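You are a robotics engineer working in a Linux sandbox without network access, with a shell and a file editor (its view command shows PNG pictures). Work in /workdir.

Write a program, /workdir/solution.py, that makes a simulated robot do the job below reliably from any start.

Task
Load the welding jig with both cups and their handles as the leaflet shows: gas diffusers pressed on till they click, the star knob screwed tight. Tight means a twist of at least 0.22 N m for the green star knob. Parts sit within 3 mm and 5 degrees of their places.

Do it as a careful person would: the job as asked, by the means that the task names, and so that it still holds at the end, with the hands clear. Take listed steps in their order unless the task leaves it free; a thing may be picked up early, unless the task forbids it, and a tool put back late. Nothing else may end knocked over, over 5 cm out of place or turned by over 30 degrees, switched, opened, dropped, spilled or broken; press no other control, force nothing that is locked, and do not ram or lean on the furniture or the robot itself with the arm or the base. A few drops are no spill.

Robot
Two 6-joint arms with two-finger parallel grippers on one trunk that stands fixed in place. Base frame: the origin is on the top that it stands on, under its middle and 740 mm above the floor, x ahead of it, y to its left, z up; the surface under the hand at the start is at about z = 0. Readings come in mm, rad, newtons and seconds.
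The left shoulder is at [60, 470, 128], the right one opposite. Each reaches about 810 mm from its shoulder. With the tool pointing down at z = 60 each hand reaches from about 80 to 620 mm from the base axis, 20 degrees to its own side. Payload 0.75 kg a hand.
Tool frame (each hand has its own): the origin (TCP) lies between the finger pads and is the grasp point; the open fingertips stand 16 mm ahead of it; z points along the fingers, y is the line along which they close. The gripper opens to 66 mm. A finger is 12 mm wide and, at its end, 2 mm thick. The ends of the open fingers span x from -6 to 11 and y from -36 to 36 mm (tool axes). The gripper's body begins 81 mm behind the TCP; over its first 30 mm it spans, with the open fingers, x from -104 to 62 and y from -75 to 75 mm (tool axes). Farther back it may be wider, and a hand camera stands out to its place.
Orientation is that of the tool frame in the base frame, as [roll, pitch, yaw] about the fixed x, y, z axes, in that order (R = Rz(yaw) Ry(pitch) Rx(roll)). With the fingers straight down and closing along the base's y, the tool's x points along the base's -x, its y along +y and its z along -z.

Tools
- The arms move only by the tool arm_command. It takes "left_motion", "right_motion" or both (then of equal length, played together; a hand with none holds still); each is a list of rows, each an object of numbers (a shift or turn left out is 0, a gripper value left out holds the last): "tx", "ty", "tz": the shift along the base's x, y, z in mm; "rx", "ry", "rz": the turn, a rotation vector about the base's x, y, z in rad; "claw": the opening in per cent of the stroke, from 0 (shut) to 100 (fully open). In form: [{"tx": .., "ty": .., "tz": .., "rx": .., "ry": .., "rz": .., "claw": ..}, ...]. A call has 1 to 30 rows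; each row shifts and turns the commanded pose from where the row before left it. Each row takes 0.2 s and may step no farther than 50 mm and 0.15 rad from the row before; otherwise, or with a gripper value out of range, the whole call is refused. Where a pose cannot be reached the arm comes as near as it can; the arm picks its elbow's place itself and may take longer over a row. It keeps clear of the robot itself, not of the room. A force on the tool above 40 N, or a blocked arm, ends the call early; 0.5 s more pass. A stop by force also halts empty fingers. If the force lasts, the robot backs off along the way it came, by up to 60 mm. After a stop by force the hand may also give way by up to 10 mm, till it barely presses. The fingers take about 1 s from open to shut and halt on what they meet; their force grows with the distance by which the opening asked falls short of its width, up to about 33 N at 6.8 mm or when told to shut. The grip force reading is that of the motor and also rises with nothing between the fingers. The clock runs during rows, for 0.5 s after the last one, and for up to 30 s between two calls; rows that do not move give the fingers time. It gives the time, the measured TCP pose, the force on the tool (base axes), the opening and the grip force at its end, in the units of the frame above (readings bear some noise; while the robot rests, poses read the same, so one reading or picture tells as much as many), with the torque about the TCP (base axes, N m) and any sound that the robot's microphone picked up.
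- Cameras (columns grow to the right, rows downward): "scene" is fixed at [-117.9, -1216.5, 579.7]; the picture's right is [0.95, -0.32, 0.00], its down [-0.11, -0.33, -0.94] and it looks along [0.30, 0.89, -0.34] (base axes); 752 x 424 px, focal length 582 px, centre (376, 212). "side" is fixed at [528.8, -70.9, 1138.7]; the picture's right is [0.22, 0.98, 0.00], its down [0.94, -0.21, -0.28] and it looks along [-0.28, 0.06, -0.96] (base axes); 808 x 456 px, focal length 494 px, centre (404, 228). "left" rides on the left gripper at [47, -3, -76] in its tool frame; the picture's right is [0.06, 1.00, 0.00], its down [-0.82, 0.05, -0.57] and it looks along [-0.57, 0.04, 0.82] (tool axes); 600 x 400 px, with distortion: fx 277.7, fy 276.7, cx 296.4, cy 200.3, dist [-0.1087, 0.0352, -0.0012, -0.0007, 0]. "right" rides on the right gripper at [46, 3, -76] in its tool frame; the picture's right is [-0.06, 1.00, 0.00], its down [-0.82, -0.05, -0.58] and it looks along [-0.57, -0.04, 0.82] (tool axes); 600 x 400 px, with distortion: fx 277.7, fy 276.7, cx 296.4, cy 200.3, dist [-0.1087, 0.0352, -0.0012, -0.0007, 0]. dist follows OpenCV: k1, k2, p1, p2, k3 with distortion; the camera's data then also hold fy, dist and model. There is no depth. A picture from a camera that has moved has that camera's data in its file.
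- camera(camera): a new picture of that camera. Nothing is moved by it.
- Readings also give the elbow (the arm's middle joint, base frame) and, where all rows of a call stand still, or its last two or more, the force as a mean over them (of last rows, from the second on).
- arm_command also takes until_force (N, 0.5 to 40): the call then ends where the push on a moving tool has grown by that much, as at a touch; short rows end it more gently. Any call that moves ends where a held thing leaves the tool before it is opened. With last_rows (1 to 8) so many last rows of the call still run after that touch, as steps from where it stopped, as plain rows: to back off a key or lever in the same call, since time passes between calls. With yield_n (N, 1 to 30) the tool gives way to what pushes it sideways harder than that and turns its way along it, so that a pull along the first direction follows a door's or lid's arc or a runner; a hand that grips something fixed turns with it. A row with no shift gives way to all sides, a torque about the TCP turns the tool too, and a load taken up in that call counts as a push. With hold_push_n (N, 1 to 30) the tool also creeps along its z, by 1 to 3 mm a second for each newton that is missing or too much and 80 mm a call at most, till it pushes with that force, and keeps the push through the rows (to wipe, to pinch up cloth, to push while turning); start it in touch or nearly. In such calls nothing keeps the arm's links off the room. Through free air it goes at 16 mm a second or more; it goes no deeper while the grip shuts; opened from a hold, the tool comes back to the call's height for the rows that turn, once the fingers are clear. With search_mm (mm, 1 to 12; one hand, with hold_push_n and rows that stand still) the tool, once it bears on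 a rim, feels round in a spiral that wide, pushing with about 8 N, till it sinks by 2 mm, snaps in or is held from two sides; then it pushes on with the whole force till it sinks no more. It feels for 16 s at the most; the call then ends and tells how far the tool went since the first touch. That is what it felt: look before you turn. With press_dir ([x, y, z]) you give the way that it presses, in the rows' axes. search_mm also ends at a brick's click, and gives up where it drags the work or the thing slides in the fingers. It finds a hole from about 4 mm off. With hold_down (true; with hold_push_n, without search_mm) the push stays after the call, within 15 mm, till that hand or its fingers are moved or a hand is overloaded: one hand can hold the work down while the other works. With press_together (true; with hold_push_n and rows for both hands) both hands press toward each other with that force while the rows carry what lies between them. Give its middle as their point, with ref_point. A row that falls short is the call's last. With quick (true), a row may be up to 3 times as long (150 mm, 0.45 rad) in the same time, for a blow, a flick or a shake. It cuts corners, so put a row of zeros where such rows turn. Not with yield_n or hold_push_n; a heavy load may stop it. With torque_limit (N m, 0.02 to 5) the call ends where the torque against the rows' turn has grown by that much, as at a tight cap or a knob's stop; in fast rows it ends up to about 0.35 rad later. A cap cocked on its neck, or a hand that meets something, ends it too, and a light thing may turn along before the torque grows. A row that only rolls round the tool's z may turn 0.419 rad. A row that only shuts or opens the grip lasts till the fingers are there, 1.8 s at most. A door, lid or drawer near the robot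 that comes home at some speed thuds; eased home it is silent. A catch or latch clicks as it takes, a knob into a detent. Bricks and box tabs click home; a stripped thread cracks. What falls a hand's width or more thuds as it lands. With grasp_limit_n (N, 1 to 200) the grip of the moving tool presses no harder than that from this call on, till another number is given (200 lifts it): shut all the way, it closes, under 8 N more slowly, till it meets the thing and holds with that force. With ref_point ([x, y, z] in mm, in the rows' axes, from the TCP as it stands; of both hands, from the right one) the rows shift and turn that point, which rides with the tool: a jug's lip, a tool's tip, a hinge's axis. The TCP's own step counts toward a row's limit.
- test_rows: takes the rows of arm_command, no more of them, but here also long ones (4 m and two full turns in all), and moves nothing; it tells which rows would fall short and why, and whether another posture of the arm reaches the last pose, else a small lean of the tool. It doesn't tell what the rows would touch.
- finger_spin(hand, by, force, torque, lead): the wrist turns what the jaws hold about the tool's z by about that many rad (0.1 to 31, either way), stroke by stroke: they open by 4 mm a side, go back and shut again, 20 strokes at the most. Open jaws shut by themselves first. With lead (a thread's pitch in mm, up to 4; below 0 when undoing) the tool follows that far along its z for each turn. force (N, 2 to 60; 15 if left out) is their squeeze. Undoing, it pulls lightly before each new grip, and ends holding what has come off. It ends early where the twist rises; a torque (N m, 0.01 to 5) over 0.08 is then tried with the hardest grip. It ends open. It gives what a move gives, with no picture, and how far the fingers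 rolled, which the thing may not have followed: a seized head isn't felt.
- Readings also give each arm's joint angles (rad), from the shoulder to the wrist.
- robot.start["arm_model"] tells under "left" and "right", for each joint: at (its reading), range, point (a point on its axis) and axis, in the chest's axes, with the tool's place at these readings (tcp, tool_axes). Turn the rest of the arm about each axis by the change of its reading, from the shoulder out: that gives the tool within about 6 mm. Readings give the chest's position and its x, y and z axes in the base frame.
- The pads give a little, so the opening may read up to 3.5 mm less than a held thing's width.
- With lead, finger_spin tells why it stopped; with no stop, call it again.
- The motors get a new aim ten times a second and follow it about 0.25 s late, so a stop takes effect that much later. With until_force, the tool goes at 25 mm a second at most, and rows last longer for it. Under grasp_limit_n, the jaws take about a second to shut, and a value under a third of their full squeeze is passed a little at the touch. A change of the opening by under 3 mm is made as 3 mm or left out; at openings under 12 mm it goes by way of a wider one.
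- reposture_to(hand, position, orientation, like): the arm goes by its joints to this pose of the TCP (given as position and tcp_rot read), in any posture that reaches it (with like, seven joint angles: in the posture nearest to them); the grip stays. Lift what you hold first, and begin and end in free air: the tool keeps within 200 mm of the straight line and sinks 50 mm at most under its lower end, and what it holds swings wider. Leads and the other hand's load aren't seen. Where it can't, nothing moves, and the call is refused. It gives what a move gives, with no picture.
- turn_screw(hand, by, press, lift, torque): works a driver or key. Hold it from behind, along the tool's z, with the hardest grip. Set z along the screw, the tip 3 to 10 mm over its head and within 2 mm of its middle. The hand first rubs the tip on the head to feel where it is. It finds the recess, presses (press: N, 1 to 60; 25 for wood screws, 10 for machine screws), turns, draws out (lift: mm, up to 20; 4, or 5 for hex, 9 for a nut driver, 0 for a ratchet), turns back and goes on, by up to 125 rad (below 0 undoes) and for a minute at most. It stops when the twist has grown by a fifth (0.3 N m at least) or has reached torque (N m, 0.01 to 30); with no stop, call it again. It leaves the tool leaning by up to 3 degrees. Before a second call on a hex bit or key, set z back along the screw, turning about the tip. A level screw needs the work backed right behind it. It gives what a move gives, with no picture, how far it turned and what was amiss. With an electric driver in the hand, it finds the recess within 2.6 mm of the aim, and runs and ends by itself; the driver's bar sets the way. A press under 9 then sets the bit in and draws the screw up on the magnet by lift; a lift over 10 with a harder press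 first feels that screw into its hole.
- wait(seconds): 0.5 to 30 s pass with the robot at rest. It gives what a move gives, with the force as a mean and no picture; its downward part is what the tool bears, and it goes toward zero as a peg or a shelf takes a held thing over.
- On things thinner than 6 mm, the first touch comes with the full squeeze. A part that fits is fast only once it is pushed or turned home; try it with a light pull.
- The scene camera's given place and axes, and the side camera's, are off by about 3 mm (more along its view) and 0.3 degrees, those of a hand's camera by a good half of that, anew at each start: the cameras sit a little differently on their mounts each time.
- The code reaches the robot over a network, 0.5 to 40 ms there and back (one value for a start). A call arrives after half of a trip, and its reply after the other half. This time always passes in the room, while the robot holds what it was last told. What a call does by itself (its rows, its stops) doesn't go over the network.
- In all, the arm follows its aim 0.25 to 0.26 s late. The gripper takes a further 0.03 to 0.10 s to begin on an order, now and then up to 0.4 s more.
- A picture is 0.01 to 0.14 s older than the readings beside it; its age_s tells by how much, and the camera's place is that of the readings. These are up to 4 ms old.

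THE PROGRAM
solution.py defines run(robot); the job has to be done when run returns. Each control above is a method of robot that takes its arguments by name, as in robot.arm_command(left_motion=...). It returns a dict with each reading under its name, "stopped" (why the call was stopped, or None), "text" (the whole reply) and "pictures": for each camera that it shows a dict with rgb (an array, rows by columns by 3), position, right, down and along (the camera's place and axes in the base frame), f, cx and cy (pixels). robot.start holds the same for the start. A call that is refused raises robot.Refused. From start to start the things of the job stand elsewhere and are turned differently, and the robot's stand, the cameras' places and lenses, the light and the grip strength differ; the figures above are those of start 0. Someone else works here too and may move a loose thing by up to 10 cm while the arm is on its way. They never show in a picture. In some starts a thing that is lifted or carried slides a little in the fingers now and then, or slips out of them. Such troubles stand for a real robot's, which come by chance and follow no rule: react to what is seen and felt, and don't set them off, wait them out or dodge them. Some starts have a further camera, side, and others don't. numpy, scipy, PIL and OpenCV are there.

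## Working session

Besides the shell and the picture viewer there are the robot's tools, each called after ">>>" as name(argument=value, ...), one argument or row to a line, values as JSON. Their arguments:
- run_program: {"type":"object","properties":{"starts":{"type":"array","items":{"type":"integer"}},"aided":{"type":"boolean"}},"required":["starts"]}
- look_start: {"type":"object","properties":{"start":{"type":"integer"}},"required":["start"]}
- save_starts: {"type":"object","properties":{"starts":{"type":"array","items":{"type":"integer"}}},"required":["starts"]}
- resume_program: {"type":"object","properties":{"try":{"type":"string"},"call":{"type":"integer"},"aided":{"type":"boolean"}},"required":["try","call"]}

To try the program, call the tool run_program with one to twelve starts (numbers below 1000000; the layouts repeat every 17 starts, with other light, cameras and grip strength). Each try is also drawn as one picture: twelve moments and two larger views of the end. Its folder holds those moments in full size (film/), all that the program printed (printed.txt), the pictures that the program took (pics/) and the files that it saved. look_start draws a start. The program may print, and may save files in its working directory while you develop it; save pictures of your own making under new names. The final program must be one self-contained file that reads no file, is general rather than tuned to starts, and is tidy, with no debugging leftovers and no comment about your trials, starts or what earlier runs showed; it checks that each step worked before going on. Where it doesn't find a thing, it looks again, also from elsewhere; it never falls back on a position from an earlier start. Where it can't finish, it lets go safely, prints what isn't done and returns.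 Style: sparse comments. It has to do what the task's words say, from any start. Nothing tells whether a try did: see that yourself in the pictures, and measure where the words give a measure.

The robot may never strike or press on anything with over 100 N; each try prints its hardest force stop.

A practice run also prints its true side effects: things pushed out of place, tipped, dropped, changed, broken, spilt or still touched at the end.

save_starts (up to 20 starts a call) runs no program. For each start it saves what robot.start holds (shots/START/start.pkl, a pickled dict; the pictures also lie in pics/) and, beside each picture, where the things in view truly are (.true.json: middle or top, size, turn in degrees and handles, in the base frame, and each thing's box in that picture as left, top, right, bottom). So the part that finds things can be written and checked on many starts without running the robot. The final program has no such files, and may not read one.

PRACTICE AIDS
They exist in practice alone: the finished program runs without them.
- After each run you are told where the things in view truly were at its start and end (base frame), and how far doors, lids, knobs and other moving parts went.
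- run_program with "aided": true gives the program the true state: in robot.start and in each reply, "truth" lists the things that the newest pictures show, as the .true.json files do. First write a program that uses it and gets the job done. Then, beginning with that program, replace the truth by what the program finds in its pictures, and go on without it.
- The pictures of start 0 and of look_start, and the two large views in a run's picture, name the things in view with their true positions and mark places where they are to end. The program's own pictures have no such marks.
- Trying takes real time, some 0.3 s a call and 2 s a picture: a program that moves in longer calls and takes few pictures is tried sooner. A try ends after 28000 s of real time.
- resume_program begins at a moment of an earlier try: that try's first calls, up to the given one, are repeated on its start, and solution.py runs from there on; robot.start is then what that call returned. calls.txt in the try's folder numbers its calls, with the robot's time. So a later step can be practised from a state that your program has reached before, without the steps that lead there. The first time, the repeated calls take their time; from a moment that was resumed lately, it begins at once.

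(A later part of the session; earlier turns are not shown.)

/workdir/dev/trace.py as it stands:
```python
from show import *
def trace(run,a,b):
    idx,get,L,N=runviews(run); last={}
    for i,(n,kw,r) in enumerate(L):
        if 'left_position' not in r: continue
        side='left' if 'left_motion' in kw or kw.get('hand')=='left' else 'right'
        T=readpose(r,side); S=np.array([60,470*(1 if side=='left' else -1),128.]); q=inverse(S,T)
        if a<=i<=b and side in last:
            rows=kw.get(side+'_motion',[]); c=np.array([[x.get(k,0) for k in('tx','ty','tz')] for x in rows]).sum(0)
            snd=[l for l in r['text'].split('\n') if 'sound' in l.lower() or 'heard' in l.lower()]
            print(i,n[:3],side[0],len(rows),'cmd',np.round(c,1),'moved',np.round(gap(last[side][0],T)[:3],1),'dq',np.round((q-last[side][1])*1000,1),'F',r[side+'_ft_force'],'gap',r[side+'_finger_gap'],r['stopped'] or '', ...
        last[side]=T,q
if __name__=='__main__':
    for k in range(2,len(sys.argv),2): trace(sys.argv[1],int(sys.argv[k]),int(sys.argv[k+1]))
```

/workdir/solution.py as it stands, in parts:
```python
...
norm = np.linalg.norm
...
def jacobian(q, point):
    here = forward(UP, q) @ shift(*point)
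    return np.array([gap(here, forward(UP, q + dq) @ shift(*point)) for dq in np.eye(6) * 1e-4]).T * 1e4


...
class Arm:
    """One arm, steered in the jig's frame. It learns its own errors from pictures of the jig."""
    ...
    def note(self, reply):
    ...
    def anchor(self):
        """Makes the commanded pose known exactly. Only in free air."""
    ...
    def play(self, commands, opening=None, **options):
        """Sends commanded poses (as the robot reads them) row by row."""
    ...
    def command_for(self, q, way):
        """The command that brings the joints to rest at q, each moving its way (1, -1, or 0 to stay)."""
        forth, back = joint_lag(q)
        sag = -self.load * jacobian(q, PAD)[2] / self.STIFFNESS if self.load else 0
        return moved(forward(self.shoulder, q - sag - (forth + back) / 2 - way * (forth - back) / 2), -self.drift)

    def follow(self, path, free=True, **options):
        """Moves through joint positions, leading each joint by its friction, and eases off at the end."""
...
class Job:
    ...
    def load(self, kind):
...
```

```bash
cd /workdir && cat src/a_geom.py src/e_kin.py src/h_plan.py
```

```text
"""Loads cup jig 417: nests, blocks, diffusers, cups, handles, discs, bar, collar, star knob.

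The arms' readings are only roughly true, so every grasp and every fit is steered by the hand
camera: edge models of the jig and of the parts give their poses relative to the hand.
Lengths are in mm, angles in rad; a pose is a 4 x 4 matrix.
"""
import collections
import contextlib
import functools
import itertools

import cv2
import numpy as np
from scipy.spatial import ConvexHull, cKDTree
from scipy.spatial.transform import Rotation

norm = np.linalg.norm
inv = np.linalg.inv
UP = np.array([0.0, 0.0, 1.0])


# ---------------------------------------------------------------- poses

def shift(x=0.0, y=0.0, z=0.0):
    T = np.eye(4)
    T[:3, 3] = x, y, z
    return T


def turn(x=0.0, y=0.0, z=0.0):
    T = np.eye(4)
    T[:3, :3] = cv2.Rodrigues(np.array([x, y, z], float))[0]
    return T


def from_twist(t):
    return shift(*t[:3]) @ turn(*t[3:6])


def rotvec(T):
    return Rotation.from_matrix(T[:3, :3]).as_rotvec()


def to_twist(T):
    return np.r_[T[:3, 3], rotvec(T)]


def gap(A, B):
    """Shift and turn, in the outer axes, that take pose A to pose B."""
    return np.r_[B[:3, 3] - A[:3, 3], rotvec(B[:3, :3] @ A[:3, :3].T)]


def moved(A, step):
    B = turn(*step[3:]) @ A
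    B[:3, 3] = A[:3, 3] + step[:3]
    return B


def between(A, B, step):
    """Poses along the straight way from A to B, ending with B."""
    way = gap(A, B)
    count = int(max(norm(way[:3]) / step, norm(way[3:]) / 0.12)) + 1
    return [moved(A, way * k / count) for k in range(1, count + 1)]


def respread(T, spread):
    """A spread of twists given in frame T, as it shows in the frame that T is given in."""
    return np.array([to_twist(T @ from_twist(0.01 * s) @ inv(T)) for s in np.diag(spread)]).T * 100


def apply(T, P):
    return np.asarray(P) @ T[:3, :3].T + T[:3, 3]


def wrap(angle, period=2 * np.pi):
    return (angle + period / 2) % period - period / 2


def yaw_of(T):
    return np.arctan2(T[1, 0], T[0, 0])


def tilt_of(T):
    return np.arccos(np.clip(T[2, 2], -1, 1))


def ramp(x, zero, one):
    return np.clip((x - zero) / (one - zero), 0, 1)


DOWN = turn(y=np.pi)


# ---------------------------------------------------------------- kinematics

UPPER_ARM = np.array([59.55, 0.0, 300.0])
FOREARM, HAND = 300.0, 199.7


def forward(shoulder, q):
    T = shift(*shoulder) @ turn(z=q[0]) @ turn(y=q[1]) @ shift(*UPPER_ARM) @ turn(y=q[2]) @ shift(z=FOREARM)
    return T @ turn(z=q[3]) @ turn(y=q[4]) @ turn(z=q[5]) @ shift(z=HAND)


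def jacobian(q, point):
    here = forward(UP, q) @ shift(*point)
    return np.array([gap(here, forward(UP, q + dq) @ shift(*point)) for dq in np.eye(6) * 1e-4]).T * 1e4


def inverse(shoulder, T):
    """Joint angles for a tool pose, or None where it is out of reach."""
    wrist = T[:3, 3] - HAND * T[:3, 2] - shoulder
    upper, crank = norm(UPPER_ARM), np.arctan2(UPPER_ARM[0], UPPER_ARM[2])
    cos = (wrist @ wrist - upper ** 2 - FOREARM ** 2) / (2 * upper * FOREARM)
    if abs(cos) >= 1:
        return None
    bend, heading = np.arccos(cos), np.arctan2(wrist[1], wrist[0])
    lean = np.arctan2(norm(wrist[:2]), wrist[2]) - np.arctan2(FOREARM * np.sin(bend), upper + FOREARM * cos)
    M = (turn(z=heading) @ turn(y=lean + bend)).T @ T
    return np.array([heading, lean - crank, bend + crank, np.arctan2(M[1, 2], M[0, 2]),
                     np.arccos(np.clip(M[2, 2], -1, 1)), np.arctan2(M[2, 1], -M[2, 0])])


# ---------------------------------------------------------------- planning

ELBOW_ROOM = 130.0


class Room:
    """Obstacles as a cloud of points."""

    def __init__(self, things):
        self.points = np.vstack([apply(T, shape.skin(4.0 if np.ptp(shape.corners) < 300 else 10.0))
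                                 for shape, T in things])

    def clearance(self, shape, T, floor=0.0, enough=20.0):
        near = norm(self.points - T[:3, 3], axis=1) < norm(shape.corners, axis=1).max() + enough
        P = apply(inv(T), self.points[near & (self.points[:, 2] > floor)])
        least = enough
        for solid in shape.solids:
            near = P[norm(P - solid.centre, axis=1) < solid.radius + least]
            if len(near):
                least = min(least, solid.distance(near).min())
        return least

    def hand_room(self, T, opening):
        """Clearance of the hand at T and on its ways there: along its fingers, and from above."""
        hand = hand_shape(round(opening))
        heights = apply(T, hand.corners)[:, 2]
        least = heights[hand.corners[:, 2] < TIP[2] - 1].min() - 4 if heights.min() > 1.2 else 0.0
        for back, up in (0, 0), (25, 0), (55, 0), (0, 20), (0, 45), (HOVER, 35):
            if least > 0:
                least = min(least, self.clearance(hand, shift(z=up) @ T @ shift(z=-back), heights.min() - 0.5))
        return least


class Grasp:
    """A way to hold a part; pose is the tool's pose in the part's frame, slant the hand's best lean from upright."""

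    def __init__(self, hold, lean, flip, short=0.0):
        point, direction, self.width = hold
        self.pose = (shift(*point) @ turn(z=direction + np.pi / 2 + flip) @ turn(y=lean) @ DOWN
                     @ shift(*-PAD) @ shift(z=-short))
        self.opening = min(STROKE, self.width + 14)
        self.cost, self.slant, self.blind = short / 4, 0.0, False

    def fits(self, opening):
        return max(self.width - 6, 0.2) < opening < self.width + 4


@functools.lru_cache(None)
def grasps_of(kind, seating):
    flips = (0, np.pi) if kind.period else (0,)
    if seating:
        leans = [-50, -45, -40, -35, 35, 40, 45, 50] if kind is HANDLE else sorted(range(-40, 41, 10), key=abs)
        choices = itertools.product(kind.holds[:1], np.radians(leans), flips, [0])
    else:
        choices = itertools.product(kind.holds, np.radians(range(-180, 180, 10)), flips, [0, 4])
    grasps = []
    for hold, lean, flip, short in choices:
        grasp = Grasp(hold, lean, flip, short)
        if kind is HANDLE and seating:
            # Taken lying and seated on end, so the hand leans half of that turn. It is pinched just
            # clear of its upper bend, and best with the camera above it.
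            grasp.slant = 0.75
            grasp.pose = shift(y=15 * (abs(lean) - grasp.slant) * np.sign(grasp.pose[1, 2])) @ grasp.pose
            grasp.cost += 1.5 * (grasp.pose[2, 0] > 0)
        if kind is CUP:
            # Only its rim can be tracked, and only from above.
            grasp.blind = apply(grasp.pose, CAMERA)[2] < kind.height + 25
            grasp.cost += 4 * grasp.blind
        grasps.append(grasp)
    return [grasp for grasp in grasps if not (seating and grasp.blind)]


Move = collections.namedtuple("Move", "cost arm grasp part source target seat", defaults=[None] * 6)
NO_MOVE = Move(np.inf)


def cheapest(moves):
    return min(moves, key=lambda move: move.cost, default=NO_MOVE)


class Planner:
    """Finds how to take one part to a seat, if need be by way of a free spot on the bench."""

    def __init__(self, arms, room, part, seats):
        self.arms, self.room, self.part, self.kind, self.seats = arms, room, part, part.kind, seats

    def stance(self, arm, grasp, pose, rise=30, bound=np.inf):
        """Of the equivalent poses of the part, the one that the arm reaches best with this grasp, and its cost."""
        poses, ranked = pose @ np.array(self.kind.spins), []
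        for pose, T in zip(poses, poses @ grasp.pose):
            lean = 2 * abs(np.pi - tilt_of(T) - grasp.slant) + 8 * abs(T[2, 1])
            if T[2, 2] < -0.4 and abs(T[2, 1]) < 0.4 and lean < bound and arm.ease(T) > 0:
                ease = min(arm.ease(P) for P in (T, shift(z=rise) @ T, T @ shift(z=-HOVER)))
                if ease > 0:
                    ranked.append((lean + 3 * ramp(ease, 0.25, 0) + 0.15 * abs(arm.joints_for(T)[5]), len(ranked), pose))
        best = np.inf, None
        for cost, _, pose in sorted(ranked):
            if cost >= bound:
                break
            clear = self.room.hand_room(pose @ grasp.pose, grasp.opening)
            cost += 5 * ramp(clear, 14, 3)
            if clear > 3 and cost < bound and arm.allows(pose @ grasp.pose, grasp.opening):
                best, bound = (cost, pose), cost
        return best

    @functools.lru_cache(None)
    def taking(self, arm, grasp):
        return self.stance(arm, grasp, self.part.pose)

    @functools.lru_cache(None)
    def seating(self, arm, grasp, k):
        rise = max(self.kind.touch, self.kind.detour[1]) - self.kind.rest + 15
        return self.stance(arm, grasp, shift(z=self.kind.rest) @ self.seats[k], rise)

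    def direct(self, k):
        """The best single move to seat number k."""
        best = NO_MOVE
        for grasp, arm in itertools.product(grasps_of(self.kind, True), self.arms):
            if self.kind.tilt(self.part.pose) < 0.3 and grasp.cost + self.taking(arm, grasp)[0] < best.cost:
                (first, source), (second, target) = self.taking(arm, grasp), self.seating(arm, grasp, k)
                cost = grasp.cost + first + second
                if cost < best.cost:
                    best = Move(cost, arm, grasp, self.part, source, target, shift(z=-self.kind.rest) @ target)
        return best

    def ways(self, arm, seating):
        """The grasps that serve to seat the part, or else to take it, with their costs."""
        ways = []
        for grasp in grasps_of(self.kind, seating):
            ends = [self.seating(arm, grasp, k) for k in range(len(self.seats))] if seating else [self.taking(arm, grasp)]
            ways.append((grasp.cost + min(cost for cost, _ in ends), grasp))
        return sorted((way for way in ways if way[0] < np.inf), key=lambda way: way[0])

    def leg(self, arm, ways, pose, bound):
        """The cheapest of these ways that also works with the part at pose."""
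        best = np.inf, None, None
        for cost, grasp in ways:
            if cost < bound:
                more, stance = self.stance(arm, grasp, pose, bound=bound - cost)
                if cost + more < bound:
                    best, bound = (cost + more, grasp, stance), cost + more
        return best

    def free_spots(self, arms, shunned=(np.inf, 0)):
        left, right = (arm.foot[:2] for arm in self.arms)
        ahead = (left - right)[::-1] * [1, -1] / norm(left - right)
        spots = np.array([right + t * (left - right) + d * ahead for t in np.linspace(0, 1, 95) for d in range(0, 420, 8)])
        spots = spots[norm(spots - shunned, axis=1) > ELBOW_ROOM]
        clear = cKDTree(self.room.points[:, :2]).query(spots)[0] - self.kind.radius
        reach = np.array([norm(spots - arm.foot[:2], axis=1) for arm in arms])
        cost = (ramp(reach, 380, 700).sum(0) * 4 + ramp(reach, 280, 150).sum(0) * 3 + 3 * ramp(clear, 70, 10)
                + norm(spots - self.part.pose[:2, 3], axis=1) / 1000)
        chosen = []
        for k in np.argsort(cost):
            if len(chosen) < 8 and clear[k] > 13 and all(norm(spots[k] - spot) > 45 for spot in chosen):
                chosen.append(spots[k])
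        return chosen

    def relay(self, bound=np.inf):
        """The first of two moves, after which the part lies better for one of the arms."""
        best, extra = NO_MOVE, 3.0
        for first, second in itertools.product(self.arms, repeat=2):
            takes, gives = self.ways(first, False), self.ways(second, True)
            for spot in self.free_spots({first, second}) if takes and gives else ():
                for stand in self.kind.stands[::2]:
                    if extra + takes[0][0] + gives[0][0] + 1 < bound:
                        pose = shift(*spot) @ stand
                        onward = extra + self.leg(second, gives, pose, bound - extra - takes[0][0])[0]
                        cost, grasp, target = self.leg(first, takes, pose, min(bound, 99) - onward)
                        if cost + onward < bound:
                            bound = cost + onward
                            best = Move(bound, first, grasp, self.part, self.taking(first, grasp)[1], target)
        return best

    def shunt(self, shunned):
        """A move to a free spot away from the shunned one, leaving the part upright or else easy to raise."""
        best, kind = NO_MOVE, self.kind
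        for extra, arm in itertools.product((0, 8), self.arms):
            takes = self.ways(arm, False)
            for spot in self.free_spots([arm], shunned) if takes else ():
                outward = (spot - arm.foot[:2]) / norm(spot - arm.foot[:2])
                lying = [fall for fall in kind.falls if kind.tilt(fall) < 2 and fall[:2, 2] @ outward > 0.4]
                for pose in (shift(*spot) @ stand for stand in (lying if extra else kind.stands)[::2]):
                    cost, grasp, target = self.leg(arm, takes, pose, best.cost - extra - 0.5)
                    if extra + cost < best.cost and self.room.clearance(kind.shape, pose) > 8:
                        best = Move(extra + cost, arm, grasp, self.part, self.taking(arm, grasp)[1], target)
        return best
```

```bash
cd /workdir && sed -n 470,476p runs/030_start51/calls.txt | cut -c1-200; cat > dev/phantom.py <<'E'

def run(robot):
    np.set_printoptions(precision=2,suppress=True,linewidth=200)
    arm=Arm.__new__(Arm); arm.robot=robot; arm.name='right'; arm.side=-1; arm.shoulder=np.array([60,-470,128.]); arm.sounds=''
    arm.drift=np.zeros(6); arm.load=0
    arm.note(robot.wait(seconds=0.5)); arm.command=arm.command_for(arm.q,0)
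    def go(d1,d2,n,tag=''):
        dq=np.array([0,d1,d2,0,-d1-d2,0]); q0=arm.q.copy()
        try:
            arm.play([arm.command_for(q0+dq*k/n,np.sign(dq)) for k in range(1,n+1)]); s=''
        except Trouble as t: s='STOP '+str(t)[22:42]
        F=np.array(arm.reply['right_ft_force'])
        tau=jacobian(arm.q,np.zeros(3)).T@np.r_[F/1000,arm.reply['right_torque']]
        print(d1,d2,n,'q',arm.q[1:3],'z',round(arm.read[2,3]),'|F|',round(norm(F),1),'tau',tau[:5],arm.opening,s)
        try: arm.play([arm.command_for(arm.q,0)])
        except Trouble as t: print('stop in ease')
    go(-0.15,0,8); go(-0.15,0,2)
    go(0,0.05,5); go(0,-0.05,5)
    go(-0.03,0.06,10); go(0.03,-0.06,10)
    go(-0.06,0.12,4); go(0.06,-0.12,4)
    go(-0.15,0.3,3); go(0.15,-0.3,3)
    go(0.1,0,4); go(0,-0.2,4)
    go(-0.03,0.06,10); go(0.03,-0.06,10)
    go(-0.15,0,2); go(0,0.3,2); go(0,-0.3,2); go(0.15,0,2)
    go(0,-0.12,4)
    go(-0.03,0.06,10); go(0.03,-0.06,10)
    go(-0.15,0,2); go(0,0.3,2); go(0,-0.3,2); go(0.15,0,2)
def dbg(*a): pass
E
cat src/[a-f]_*.py dev/phantom.py > solution.py
```

```text
470 666.3 s arm_command
471 667.4 s arm_command
472 669.1 s arm_command
473 669.2 s camera
474 670.7 s arm_command
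475 673.0 s arm_command
476 674.0 s arm_command
```

>>> resume_program(
  try="030_start51",
  call=472,
  aided=true,
)

```text
start 51: the program ran to its end; ended at 729 s after 51 calls; force stops 0; side effects: cj bridge is still touched; picture: runs/031_start51/film.png
truly, at the start (base frame, mm): copper nest middle [162.0, 162.0, 9.0], turned 32.0 degrees; blue handle block middle [462.0, 143.0, 23.0], turned 159.0 degrees; small steel cup middle [285.0, 236.0, 31.0], turned 16.0 degrees; small cup handle middle [392.0, 301.0, 6.0], turned 47.0 degrees; red pressure disc middle [478.0, 313.0, 16.0], turned -73.0 degrees; copper nest middle [361.0, -269.0, 9.0], turned 174.0 degrees; blue handle block middle [357.0, -357.0, 23.0], turned -50.0 degrees; small steel cup middle [288.0, -368.0, 31.0], turned 104.0 degrees; small cup handle middle [462.0, -286.0, 6.0], turned -111.0 degrees; red pressure disc middle [497.0, -354.0, 16.0], turned 99.0 degrees; grey clamp bar middle [447.0, 11.0, 6.0], turned -135.0 degrees; brass collar middle [265.0, 147.0, 6.0], turned -109.0 degrees; gas diffuser middle [215.0, 385.0, 27.0], turned -49.0 degrees; gas diffuser middle [169.0, -290.0, 27.0], turned -10.0 degrees; green star knob middle [439.0, -176.0, 12.0], turned 177.0 degrees; leaflet middle [653.0, -69.0, 133.0], turned -88.0 degrees
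truly, at the end (base frame, mm): copper nest middle [310.0, 10.0, 25.0], turned 137.0 degrees; blue handle block middle [310.0, 55.0, 39.0], turned 89.0 degrees; small steel cup middle [310.0, 10.0, 57.0], turned -33.0 degrees; small cup handle middle [310.0, -148.0, 60.0], turned -92.0 degrees; red pressure disc middle [310.0, 10.0, 98.0], turned -118.0 degrees; copper nest middle [310.0, -110.0, 25.0], turned 99.0 degrees; blue handle block middle [310.0, -156.0, 39.0], turned -89.0 degrees; small steel cup middle [310.0, -109.0, 57.0], turned 168.0 degrees; small cup handle middle [310.0, 48.0, 60.0], turned 92.0 degrees; red pressure disc middle [311.0, -110.0, 98.0], turned 144.0 degrees; grey clamp bar middle [435.0, -14.0, 192.0], turned -130.0 degrees; brass collar middle [265.0, 147.0, 6.0], turned -109.0 degrees; gas diffuser middle [353.0, 50.0, 48.0], turned -19.0 degrees; gas diffuser middle [353.0, -150.0, 48.0], turned -92.0 degrees; green star knob middle [439.0, -176.0, 12.0], turned 177.0 degrees; leaflet middle [653.0, -69.0, 133.0], turned -88.0 degrees
-0.15 0 8 q [0.65 1.  ] z 120 |F| 7.9 tau [-0.06  2.99  0.61 -0.03 -0.81] 26.0 
-0.15 0 2 q [0.51 0.98] z 198 |F| 7.4 tau [0.2  4.05 2.37 0.17 0.16] 26.0 
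0 0.05 5 q [0.52 0.99] z 194 |F| 5.9 tau [ 0.3   0.48 -0.85 -0.01 -0.95] 26.0 
0 -0.05 5 q [0.51 0.88] z 230 |F| 12.2 tau [-0.05  3.26  3.93  0.17  2.17] 26.0 
-0.03 0.06 10 q [0.51 0.86] z 242 |F| 15.8 tau [ 0.09  0.68 -2.53 -0.07 -2.87] 26.0 
0.03 -0.06 10 q [0.56 0.7 ] z 260 |F| 16.1 tau [-0.22  3.73  4.53  0.08  2.93] 26.0 
-0.06 0.12 4 q [0.54 0.72] z 270 |F| 17.6 tau [ 0.92  0.31 -2.77  0.2  -3.26] 26.0 
0.06 -0.12 4 q [0.64 0.46] z 290 |F| 16.1 tau [-0.44  3.7   3.97  0.04  2.97] 26.0 
-0.15 0.3 3 q [0.61 0.48] z 302 |F| 15.4 tau [ 0.25  0.06 -2.05  0.11 -2.9 ] 26.0 
0.15 -0.3 3 q [0.68 0.31] z 314 |F| 9.2 tau [-0.14  2.32  2.12  0.08  1.61] 26.0 STOP  out of reach
0.1 0 4 q [0.81 0.28] z 256 |F| 4.5 tau [-0.14  1.48  1.33  0.04  1.08] 26.0 
0 -0.2 4 q [0.74 0.29] z 287 |F| 7.7 tau [ 0.1   3.56  1.32  0.09 -0.8 ] 26.0 
-0.03 0.06 10 q [0.77 0.25] z 280 |F| 6.0 tau [ 0.05  3.55  1.74  0.1  -0.04] 26.0 
0.03 -0.06 10 q [0.76 0.3 ] z 269 |F| 7.1 tau [ 0.43  1.45  0.09  0.12 -1.06] 26.0 
-0.15 0 2 q [0.63 0.26] z 343 |F| 4.5 tau [0.07 1.46 1.1  0.09 0.67] 26.0 
0 0.3 2 q [0.65 0.58] z 250 |F| 19.1 tau [ 0.17  1.25 -2.17  0.01 -3.55] 26.0 
0 -0.3 2 q [0.64 0.3 ] z 328 |F| 7.7 tau [-0.41  2.35  1.87 -0.11  1.17] 26.0 
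0.15 0 2 q [0.79 0.34] z 245 |F| 10.2 tau [-0.63  2.47  2.37 -0.06  1.85] 26.0 
0 -0.12 4 q [0.8  0.27] z 253 |F| 8.0 tau [ 0.27  4.28  1.83  0.2  -0.56] 26.0 
-0.03 0.06 10 q [0.84 0.22] z 244 |F| 6.0 tau [ 0.01  3.18  1.35  0.06 -0.44] 26.0 
0.03 -0.06 10 q [0.84 0.23] z 242 |F| 1.7 tau [-0.25  0.93  0.61 -0.06  0.28] 26.0 
-0.15 0 2 q [0.7  0.26] z 304 |F| 5.6 tau [-0.56  2.99  1.4  -0.15 -0.2 ] 26.0 
0 0.3 2 q [0.72 0.54] z 221 |F| 11.6 tau [ 0.03  1.6  -0.73 -0.03 -2.03] 26.0 
0 -0.3 2 q [0.68 0.32] z 295 |F| 8.8 tau [0.49 2.77 2.18 0.2  1.29] 26.0 
0.15 0 2 q [0.86 0.28] z 212 |F| 7.6 tau [0.06 2.1  1.86 0.05 1.44] 26.0
```

```bash
cd /workdir && sed -n 539,544p runs/030_start47/calls.txt | cut -c1-200; cat > dev/phantom.py <<'E'

def run(robot):
    np.set_printoptions(precision=3,suppress=True,linewidth=200)
    arm=Arm.__new__(Arm); arm.robot=robot; arm.name='right'; arm.side=-1; arm.shoulder=np.array([60,-470,128.]); arm.sounds=''
    arm.drift=np.zeros(6); arm.load=0
    arm.note(robot.wait(seconds=0.5)); arm.command=arm.command_for(arm.q,0)
    home=arm.q.copy(); print(home, arm.read[:3,3])
    def go(d1,d2,n,tag=''):
        dq=np.array([0,d1,d2,0,-d1-d2,0]); q0=arm.q.copy(); t0=arm.reply['clock']
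        try:
            arm.play([arm.command_for(q0+dq*k/n,np.sign(dq)) for k in range(1,n+1)]); s=''
        except Trouble as t: s='STOP '+arm.reply['text'][:600]
        F=np.array(arm.reply['right_ft_force'])
        print(d1,d2,n,'t',round(arm.reply['clock']-t0,1),'dq',(arm.q-q0)[[1,2,4]],'z',round(arm.read[2,3]),'F',F,arm.opening,s)
        arm.note(robot.wait(seconds=1)); print('      later',(arm.q-q0)[[1,2,4]],arm.reply['right_ft_force'])
    def back():
        arm.follow(list(np.linspace(arm.q,home,12)[1:]))
    go(-0.1,0,8); arm.anchor(); back()
    go(-0.2,0,10); back()
    go(-0.2,0,6); back()
    go(-0.2,0,4); back()
    go(-0.2,0,3); back()
    go(-0.28,0,4); back()
def dbg(*a): pass
E
cat src/[a-f]_*.py dev/phantom.py > solution.py; cd dev; python3 - <<'E'
import pickle
L=pickle.load(open('/workdir/runs/030_start47/log.pkl','rb'))
print(L[543][2]['text']); print(L[541][2]['clock'])
import numpy as np
print(np.array([[x.get(k,0) for k in('tx','ty','tz','rx','ry','rz')] for x in L[543][1]['right_motion']]).round(3)[:6])
E
```

```text
539 723.2 s arm_command
540 724.3 s arm_command
541 726.0 s arm_command
542 726.1 s camera
543 727.5 s arm_command
544 729.4 s arm_command
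clock: 727.5
left_position: [270.9, 471.1, 291.7]
left_tcp_rot: [3.124, 0.005, 3.1]
left_ft_force: [-0.5, -0.1, 0.2]
left_torque: [0.03, 0.01, -0.02]
left_finger_gap: 66.0
left_gripper_force: 0.1
left_joint angles: [0.012, -0.468, 0.0, 1.808, -0.017, 1.798, -0.035]
left_elbow: [-21.7, 471.1, 423.0]
right_position: [489.7, 26.5, 31.4]
right_tcp_rot: [-3.049, -0.7, 1.445]
right_ft_force: [1.5, 0.4, -2.0]
right_torque: [-0.16, 0.09, 0.09]
right_finger_gap: 25.8
right_gripper_force: 32.6
right_joint angles: [0.703, 0.934, 0.0, 0.892, 0.67, 0.941, 2.065]
right_elbow: [270.9, -291.1, 259.0]
right joints allow a turn about the tool's z of: [0.873, -5.061]
chest position: [0.2, -0.1, 128.0]
chest axes: [[1.0, 0.0, -0.0001], [0.0, 1.0, 0.0], [0.0001, 0.0, 1.0]]
stops so far: 1, the hardest at 40 N
stopped in row 4 (right hand): the force on the tool passed its limit at 40 N (the readings are from after the stop); the commanded pose is now the measured one
726.0
[[-4.4000e-02 -3.5430e+00  3.8998e+01  3.4000e-02 -3.2000e-02 -1.7000e-02]
 [-7.8400e-01 -2.3900e-01  4.2836e+01  2.2000e-02 -2.4000e-02  3.0000e-03]
 [-1.6010e+00 -1.3670e+00  3.7353e+01  3.8000e-02 -2.9000e-02 -9.0000e-03]
 [-1.7080e+00 -1.8670e+00  3.1662e+01  5.3000e-02 -3.7000e-02 -1.8000e-02]
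 [-1.3508e+01 -1.2683e+01  1.6690e+00 -7.4000e-02  5.5000e-02  2.8000e-02]
 [-1.3508e+01 -1.2683e+01  1.6690e+00 -7.4000e-02  5.5000e-02  2.8000e-02]]
```

>>> resume_program(
  try="030_start47",
  call=541,
  aided=true,
)

```text
start 47: the program ran to its end; ended at 766 s after 20 calls; force stops 6, the hardest at 40 N; side effects: cj bridge is still touched; cj bridge does not stay where it was left; picture: runs/032_start47/film.png
truly, at the start (base frame, mm): copper nest middle [367.0, 250.0, 9.0], turned -49.0 degrees; blue handle block middle [520.0, 169.0, 23.0], turned 179.0 degrees; small steel cup middle [321.0, 93.0, 31.0], turned -24.0 degrees; small cup handle middle [330.0, 173.0, 6.0], turned 72.0 degrees; red pressure disc middle [202.0, 133.0, 16.0], turned -75.0 degrees; copper nest middle [423.0, -198.0, 9.0], turned -75.0 degrees; blue handle block middle [225.0, -524.0, 23.0], turned 86.0 degrees; small steel cup middle [427.0, -326.0, 31.0], turned 175.0 degrees; small cup handle middle [405.0, -411.0, 6.0], turned -91.0 degrees; red pressure disc middle [390.0, -517.0, 16.0], turned -14.0 degrees; grey clamp bar middle [489.0, 48.0, 6.0], turned -91.0 degrees; brass collar middle [436.0, 36.0, 6.0], turned 40.0 degrees; gas diffuser middle [116.0, 257.0, 27.0], turned 80.0 degrees; gas diffuser middle [209.0, -609.0, 27.0], turned -45.0 degrees; green star knob middle [508.0, -410.0, 12.0], turned 51.0 degrees; leaflet middle [650.0, -245.0, 133.0], turned -90.0 degrees
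truly, at the end (base frame, mm): copper nest middle [310.0, -90.0, 25.0], turned 72.0 degrees; blue handle block middle [310.0, -45.0, 39.0], turned 91.0 degrees; small steel cup middle [310.0, -210.0, 57.0], turned 7.0 degrees; small cup handle middle [311.0, -52.0, 60.0], turned 92.0 degrees; red pressure disc middle [310.0, -210.0, 98.0], turned -105.0 degrees; copper nest middle [310.0, -210.0, 25.0], turned -149.0 degrees; blue handle block middle [310.0, -255.0, 39.0], turned -90.0 degrees; small steel cup middle [310.0, -90.0, 57.0], turned 54.0 degrees; small cup handle middle [310.0, -248.0, 60.0], turned -92.0 degrees; red pressure disc middle [310.0, -90.0, 98.0], turned 61.0 degrees; grey clamp bar middle [489.0, 46.0, 19.0], turned -91.0 degrees; brass collar middle [432.0, 35.0, 6.0], turned 39.0 degrees; gas diffuser middle [353.0, -50.0, 48.0], turned -132.0 degrees; gas diffuser middle [353.0, -250.0, 48.0], turned -12.0 degrees; green star knob middle [508.0, -410.0, 12.0], turned 51.0 degrees; espresso mug middle [673.0, 207.0, 31.0], turned -75.0 degrees
_tcp_rot: [-3.023, -0.677, 1.48]
right_ft_force: [3.3, 1.7, 1.5]
right_torque: [-0.1, 0.0, 0.06]
right_finger_gap: 25.8
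right_gripper_force: 33.1
right_joint angles: [0.71, 0.949, 0.0, 0.881, 0.67, 0.986, 2.042]
right_elbow: [271.0, -287.8, 254.1]
right joints
      later [-0.002  0.011  0.067] [3.0, 2.8, -1.0]
-0.2 0 4 t 1.3 dq [-0.    -0.014  0.131] z 32 F [ 2.1  1.8 -0.8] 25.8 STOP clock: 749.3
left_position: [271.0, 471.0, 291.6]
left_tcp_rot: [3.124, 0.005, 3.1]
left_ft_force: [-0.2, 0.2, 0.3]
left_torque: [-0.01, 0.05, 0.01]
left_finger_gap: 66.0
left_gripper_force: 0.1
left_joint angles: [0.012, -0.468, 0.0, 1.808, -0.017, 1.798, -0.035]
left_elbow: [-22.0, 471.1, 423.0]
right_position: [472.8, 24.5, 31.9]
right_tcp_rot: [-2.984, -0.665, 1.489]
right_ft_force: [2.1, 1.8, -0.8]
right_torque: [-0.03, 0.16, 0.05]
right_finger_gap: 25.8
right_gripper_force: 32.8
right_joint angles: [0.707, 0.948, 0.0, 0.852, 0.67, 1.058, 2.051]
right_elbow: [271.9, -289.1, 255.0]
right j
      later [-0.001 -0.01   0.128] [2.8, 1.3, -3.0]
-0.2 0 3 t 1.2 dq [-0.003  0.     0.113] z 25 F [-2.1 -1.9 -2.2] 25.8 STOP clock: 755.3
left_position: [271.0, 471.0, 291.6]
left_tcp_rot: [3.124, 0.005, 3.1]
left_ft_force: [-0.3, 0.0, -0.8]
left_torque: [-0.01, -0.05, 0.03]
left_finger_gap: 66.0
left_gripper_force: 0.1
left_joint angles: [0.012, -0.468, 0.0, 1.808, -0.017, 1.798, -0.035]
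left_elbow: [-22.0, 471.1, 423.0]
right_position: [472.2, 23.2, 25.2]
right_tcp_rot: [-2.988, -0.668, 1.487]
right_ft_force: [-2.1, -1.9, -2.2]
right_torque: [0.19, -0.08, -0.13]
right_finger_gap: 25.8
right_gripper_force: 33.7
right_joint angles: [0.707, 0.944, 0.0, 0.881, 0.681, 1.033, 2.032]
right_elbow: [272.0, -290.2, 256.0]
r
      later [-0.002 -0.001  0.116] [-4.8, -4.6, -2.4]
-0.28 0 4 t 1.3 dq [-0.006  0.014  0.088] z 26 F [ 3.3  2.9 -2.9] 25.8 STOP clock: 761.4
left_position: [271.0, 471.0, 291.6]
left_tcp_rot: [3.124, 0.005, 3.1]
left_ft_force: [-0.9, 0.3, 0.0]
left_torque: [0.03, -0.07, 0.0]
left_finger_gap: 66.0
left_gripper_force: 0.1
left_joint angles: [0.012, -0.468, 0.0, 1.808, -0.017, 1.798, -0.035]
left_elbow: [-22.0, 471.1, 423.0]
right_position: [473.9, 24.4, 25.7]
right_tcp_rot: [-3.011, -0.672, 1.494]
right_ft_force: [3.3, 2.9, -2.9]
right_torque: [-0.08, 0.03, 0.03]
right_finger_gap: 25.8
right_gripper_force: 33.3
right_joint angles: [0.709, 0.939, 0.0, 0.89, 0.675, 1.011, 2.03]
right_elbow: [270.0, -289.1, 256.9]
right joi
      later [-0.004  0.011  0.085] [1.9, 1.3, -0.4]
```

```bash
cd /workdir && grep -E "^-0|later|^\[|stopped" runs/032_start47/printed.txt | cut -c1-160; cd dev; python3 trace.py 030_start47 536 548 606 625 | cut -c1-230
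```

```text
[0.709 0.938 0.872 0.678 0.925 2.042] [492.7  33.   37.5]
-0.1 0 8 t 2.4 dq [-0.004 -0.016  0.11 ] z 40 F [-2.7 -1.9 -2.9] 25.8 STOP clock: 729.4
      later [-0.004 -0.014  0.11 ] [-2.5, -2.2, -2.2]
-0.2 0 10 t 1.9 dq [-0.007  0.001  0.12 ] z 30 F [-4.6 -4.8 -3.1] 25.8 STOP clock: 736.9
      later [-0.007  0.003  0.112] [-3.8, -2.4, -2.1]
-0.2 0 6 t 1.3 dq [-0.     0.008  0.072] z 23 F [3.3 1.7 1.5] 25.8 STOP clock: 743.1
      later [-0.002  0.011  0.067] [3.0, 2.8, -1.0]
-0.2 0 4 t 1.3 dq [-0.    -0.014  0.131] z 32 F [ 2.1  1.8 -0.8] 25.8 STOP clock: 749.3
      later [-0.001 -0.01   0.128] [2.8, 1.3, -3.0]
-0.2 0 3 t 1.2 dq [-0.003  0.     0.113] z 25 F [-2.1 -1.9 -2.2] 25.8 STOP clock: 755.3
      later [-0.002 -0.001  0.116] [-4.8, -4.6, -2.4]
-0.28 0 4 t 1.3 dq [-0.006  0.014  0.088] z 26 F [ 3.3  2.9 -2.9] 25.8 STOP clock: 761.4
      later [-0.004  0.011  0.085] [1.9, 1.3, -0.4]
536 arm r 6 cmd [  0.5  27.2 -31.4] moved [  0.   26.9 -33.6] dq [  39.3  113.9 -103.   -11.5  -31.2   30.6] F [-1.1, -1.6, -0.3] gap 39.8 
538 arm r 6 cmd [  0.9  17.6 -18.1] moved [  1.3  17.6 -15.3] dq [ 22.   77.8 -97.5 -13.8  -0.7  37.6] F [-1.5, -2.9, 0.1] gap 39.8 
539 arm r 4 cmd [-0.  -0.2 -2.8] moved [-0.4 -1.8 -4.8] dq [-1.8  0.2 15.3  6.8 -9.4 -9.6] F [1.0, 0.1, -0.5] gap 39.8 
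540 arm r 1 cmd [0. 0. 0.] moved [0.2 0.3 0.3] dq [ 0.1 -1.9  4.5  4.5 -6.1 -5.7] F [2.9, 2.3, -0.4] gap 25.8 
541 arm r 6 cmd [-0.8 -0.7 25. ] moved [-1.3 -2.  15.8] dq [ -0.2 -22.4 -16.7 -31.8  42.4  39.1] F [3.0, 2.2, -3.1] gap 25.8 
543 arm r 19 cmd [-180.7 -195.1  116.4] moved [-3.  -6.7 -5.9] dq [-4.4 -7.  23.7 -9.5 12.3 24.5] F [1.5, 0.4, -2.0] gap 25.8 stopped in row 4 (right hand): the force on the tool passed its limit at 40 N (the readings are from aft
544 arm r 7 cmd [  4.6   8.9 -11. ] moved [  6.   10.1 -10.1] dq [  3.9  34.5 -12.   50.5 -62.  -61.7] F [7.0, 5.2, 3.0] gap 25.8 
545 arm r 1 cmd [0. 0. 0.] moved [-2.3  0.9 -0.6] dq [ 3.6 -0.4  0.9 -3.9  3.  -3.7] F [5.5, 4.1, 2.5] gap 39.8 
546 arm r 8 cmd [ -2.8 -40.5  48.8] moved [ -2.1 -41.6  45.1] dq [ -56.8 -181.7  195.5   28.1   27.9  -62.1] F [5.0, 3.1, -0.9] gap 40.0 
547 rep r 0 cmd 0.0 moved [-0.7 -0.7 -1.7] dq [-0.1  2.9 -2.5 -5.6  6.9  5.8] F [-2.1, -1.4, 1.4] gap 40.0 
548 arm r 8 cmd [ 3.4 -3.1 22.1] moved [ 1.9 -5.9  7.9] dq [ -7.8 -17.7   0.9 -20.3  17.7   9.3] F [0.1, -0.6, -1.1] gap 40.0 
606 arm r 1 cmd [0. 0. 0.] moved [-1.7  1.2  0.2] dq [ 3.7 -1.6  1.7 -3.1 -0.8  6.2] F [4.7, 4.4, 1.0] gap 39.8 
607 arm r 8 cmd [ -3.2 -39.5  49.8] moved [ -0.3 -42.8  46.4] dq [ -58.4 -188.7  205.6   28.1   22.7  -67.6] F [3.2, 2.2, -1.3] gap 40.0 
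608 rep r 0 cmd 0.0 moved [-1.1 -1.6 -2.3] dq [  0.3   0.6   1.6 -10.4   6.5   9.9] F [-2.7, -2.4, 0.5] gap 40.0 
609 arm r 23 cmd [-226.9 -463.4  223.5] moved [-225.8 -461.7  225.5] dq [ -680.3 -1273.9   784.8  -637.3   876.2 -2019.2] F [-0.3, 0.4, -2.7] gap 40.0 
610 arm l 19 cmd [ 226.9 -367.4 -212.7] moved [ 222.5 -367.3 -221.6] dq [ -490.7  1089.6  -479.   -761.2  -800.4 -1638.1] F [-2.4, 1.8, -0.3] gap 40.0 
612 arm l 6 cmd [  0.3 -25.3 -32.3] moved [  0.9 -22.6 -32.5] dq [-37.3  85.8 -38.7 -23.7 -59.9  13.4] F [-5.3, 2.5, -1.1] gap 40.0 
614 arm l 6 cmd [ -0.6 -18.4 -19.4] moved [ -0.2 -17.8 -21.8] dq [-29.7  66.  -46.3  -6.9 -32.1 -15.6] F [-2.7, 2.5, -1.7] gap 40.0 
615 arm l 1 cmd [0. 0. 0.] moved [-0.2 -0.1  0.1] dq [-0.4 -0.6  0.7 -0.1 -0.3 -0.2] F [-2.9, 1.0, 0.1] gap 25.8 
616 arm l 6 cmd [ 0.1  0.7 24.4] moved [-1.7  1.6 15.5] dq [  0.2 -24.  -16.2  33.7  43.4 -45. ] F [-0.9, 0.1, -4.8] gap 25.8 
618 arm l 16 cmd [-186.  -204.1  131.8] moved [-182.4 -208.5  130.2] dq [-533.5   -4.4 -435.   405.3   50.4 -872.2] F [-0.2, 0.9, -3.4] gap 25.8 
620 arm l 4 cmd [-0.   0.1 -7.8] moved [ 1.5  0.8 -7. ] dq [  3.5   0.4  22.4  -8.4 -19.1   4.4] F [1.5, -3.0, -2.8] gap 25.8 
622 arm l 4 cmd [-0.4  0.1 -0.2] moved [-0.8  0.4  0.9] dq [-0.1 -1.5 -0.6 -2.   4.7  2. ] F [0.7, -2.1, -4.0] gap 25.8 
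623 arm l 5 cmd [-0.1 -0.1 -8.2] moved [ -0.7   0.7 -11.2] dq [  0.   -1.4  39.  -10.2 -32.   15. ] F [-3.4, 5.9, -6.8] gap 25.8 
624 arm l 11 cmd [  0.2  -0.7 -33.5] moved [  0.5  -1.4 -29. ] dq [ -0.5  12.4  77.4 -27.3 -91.8  47.2] F [3.6, -5.6, 0.6] gap 25.8 
```

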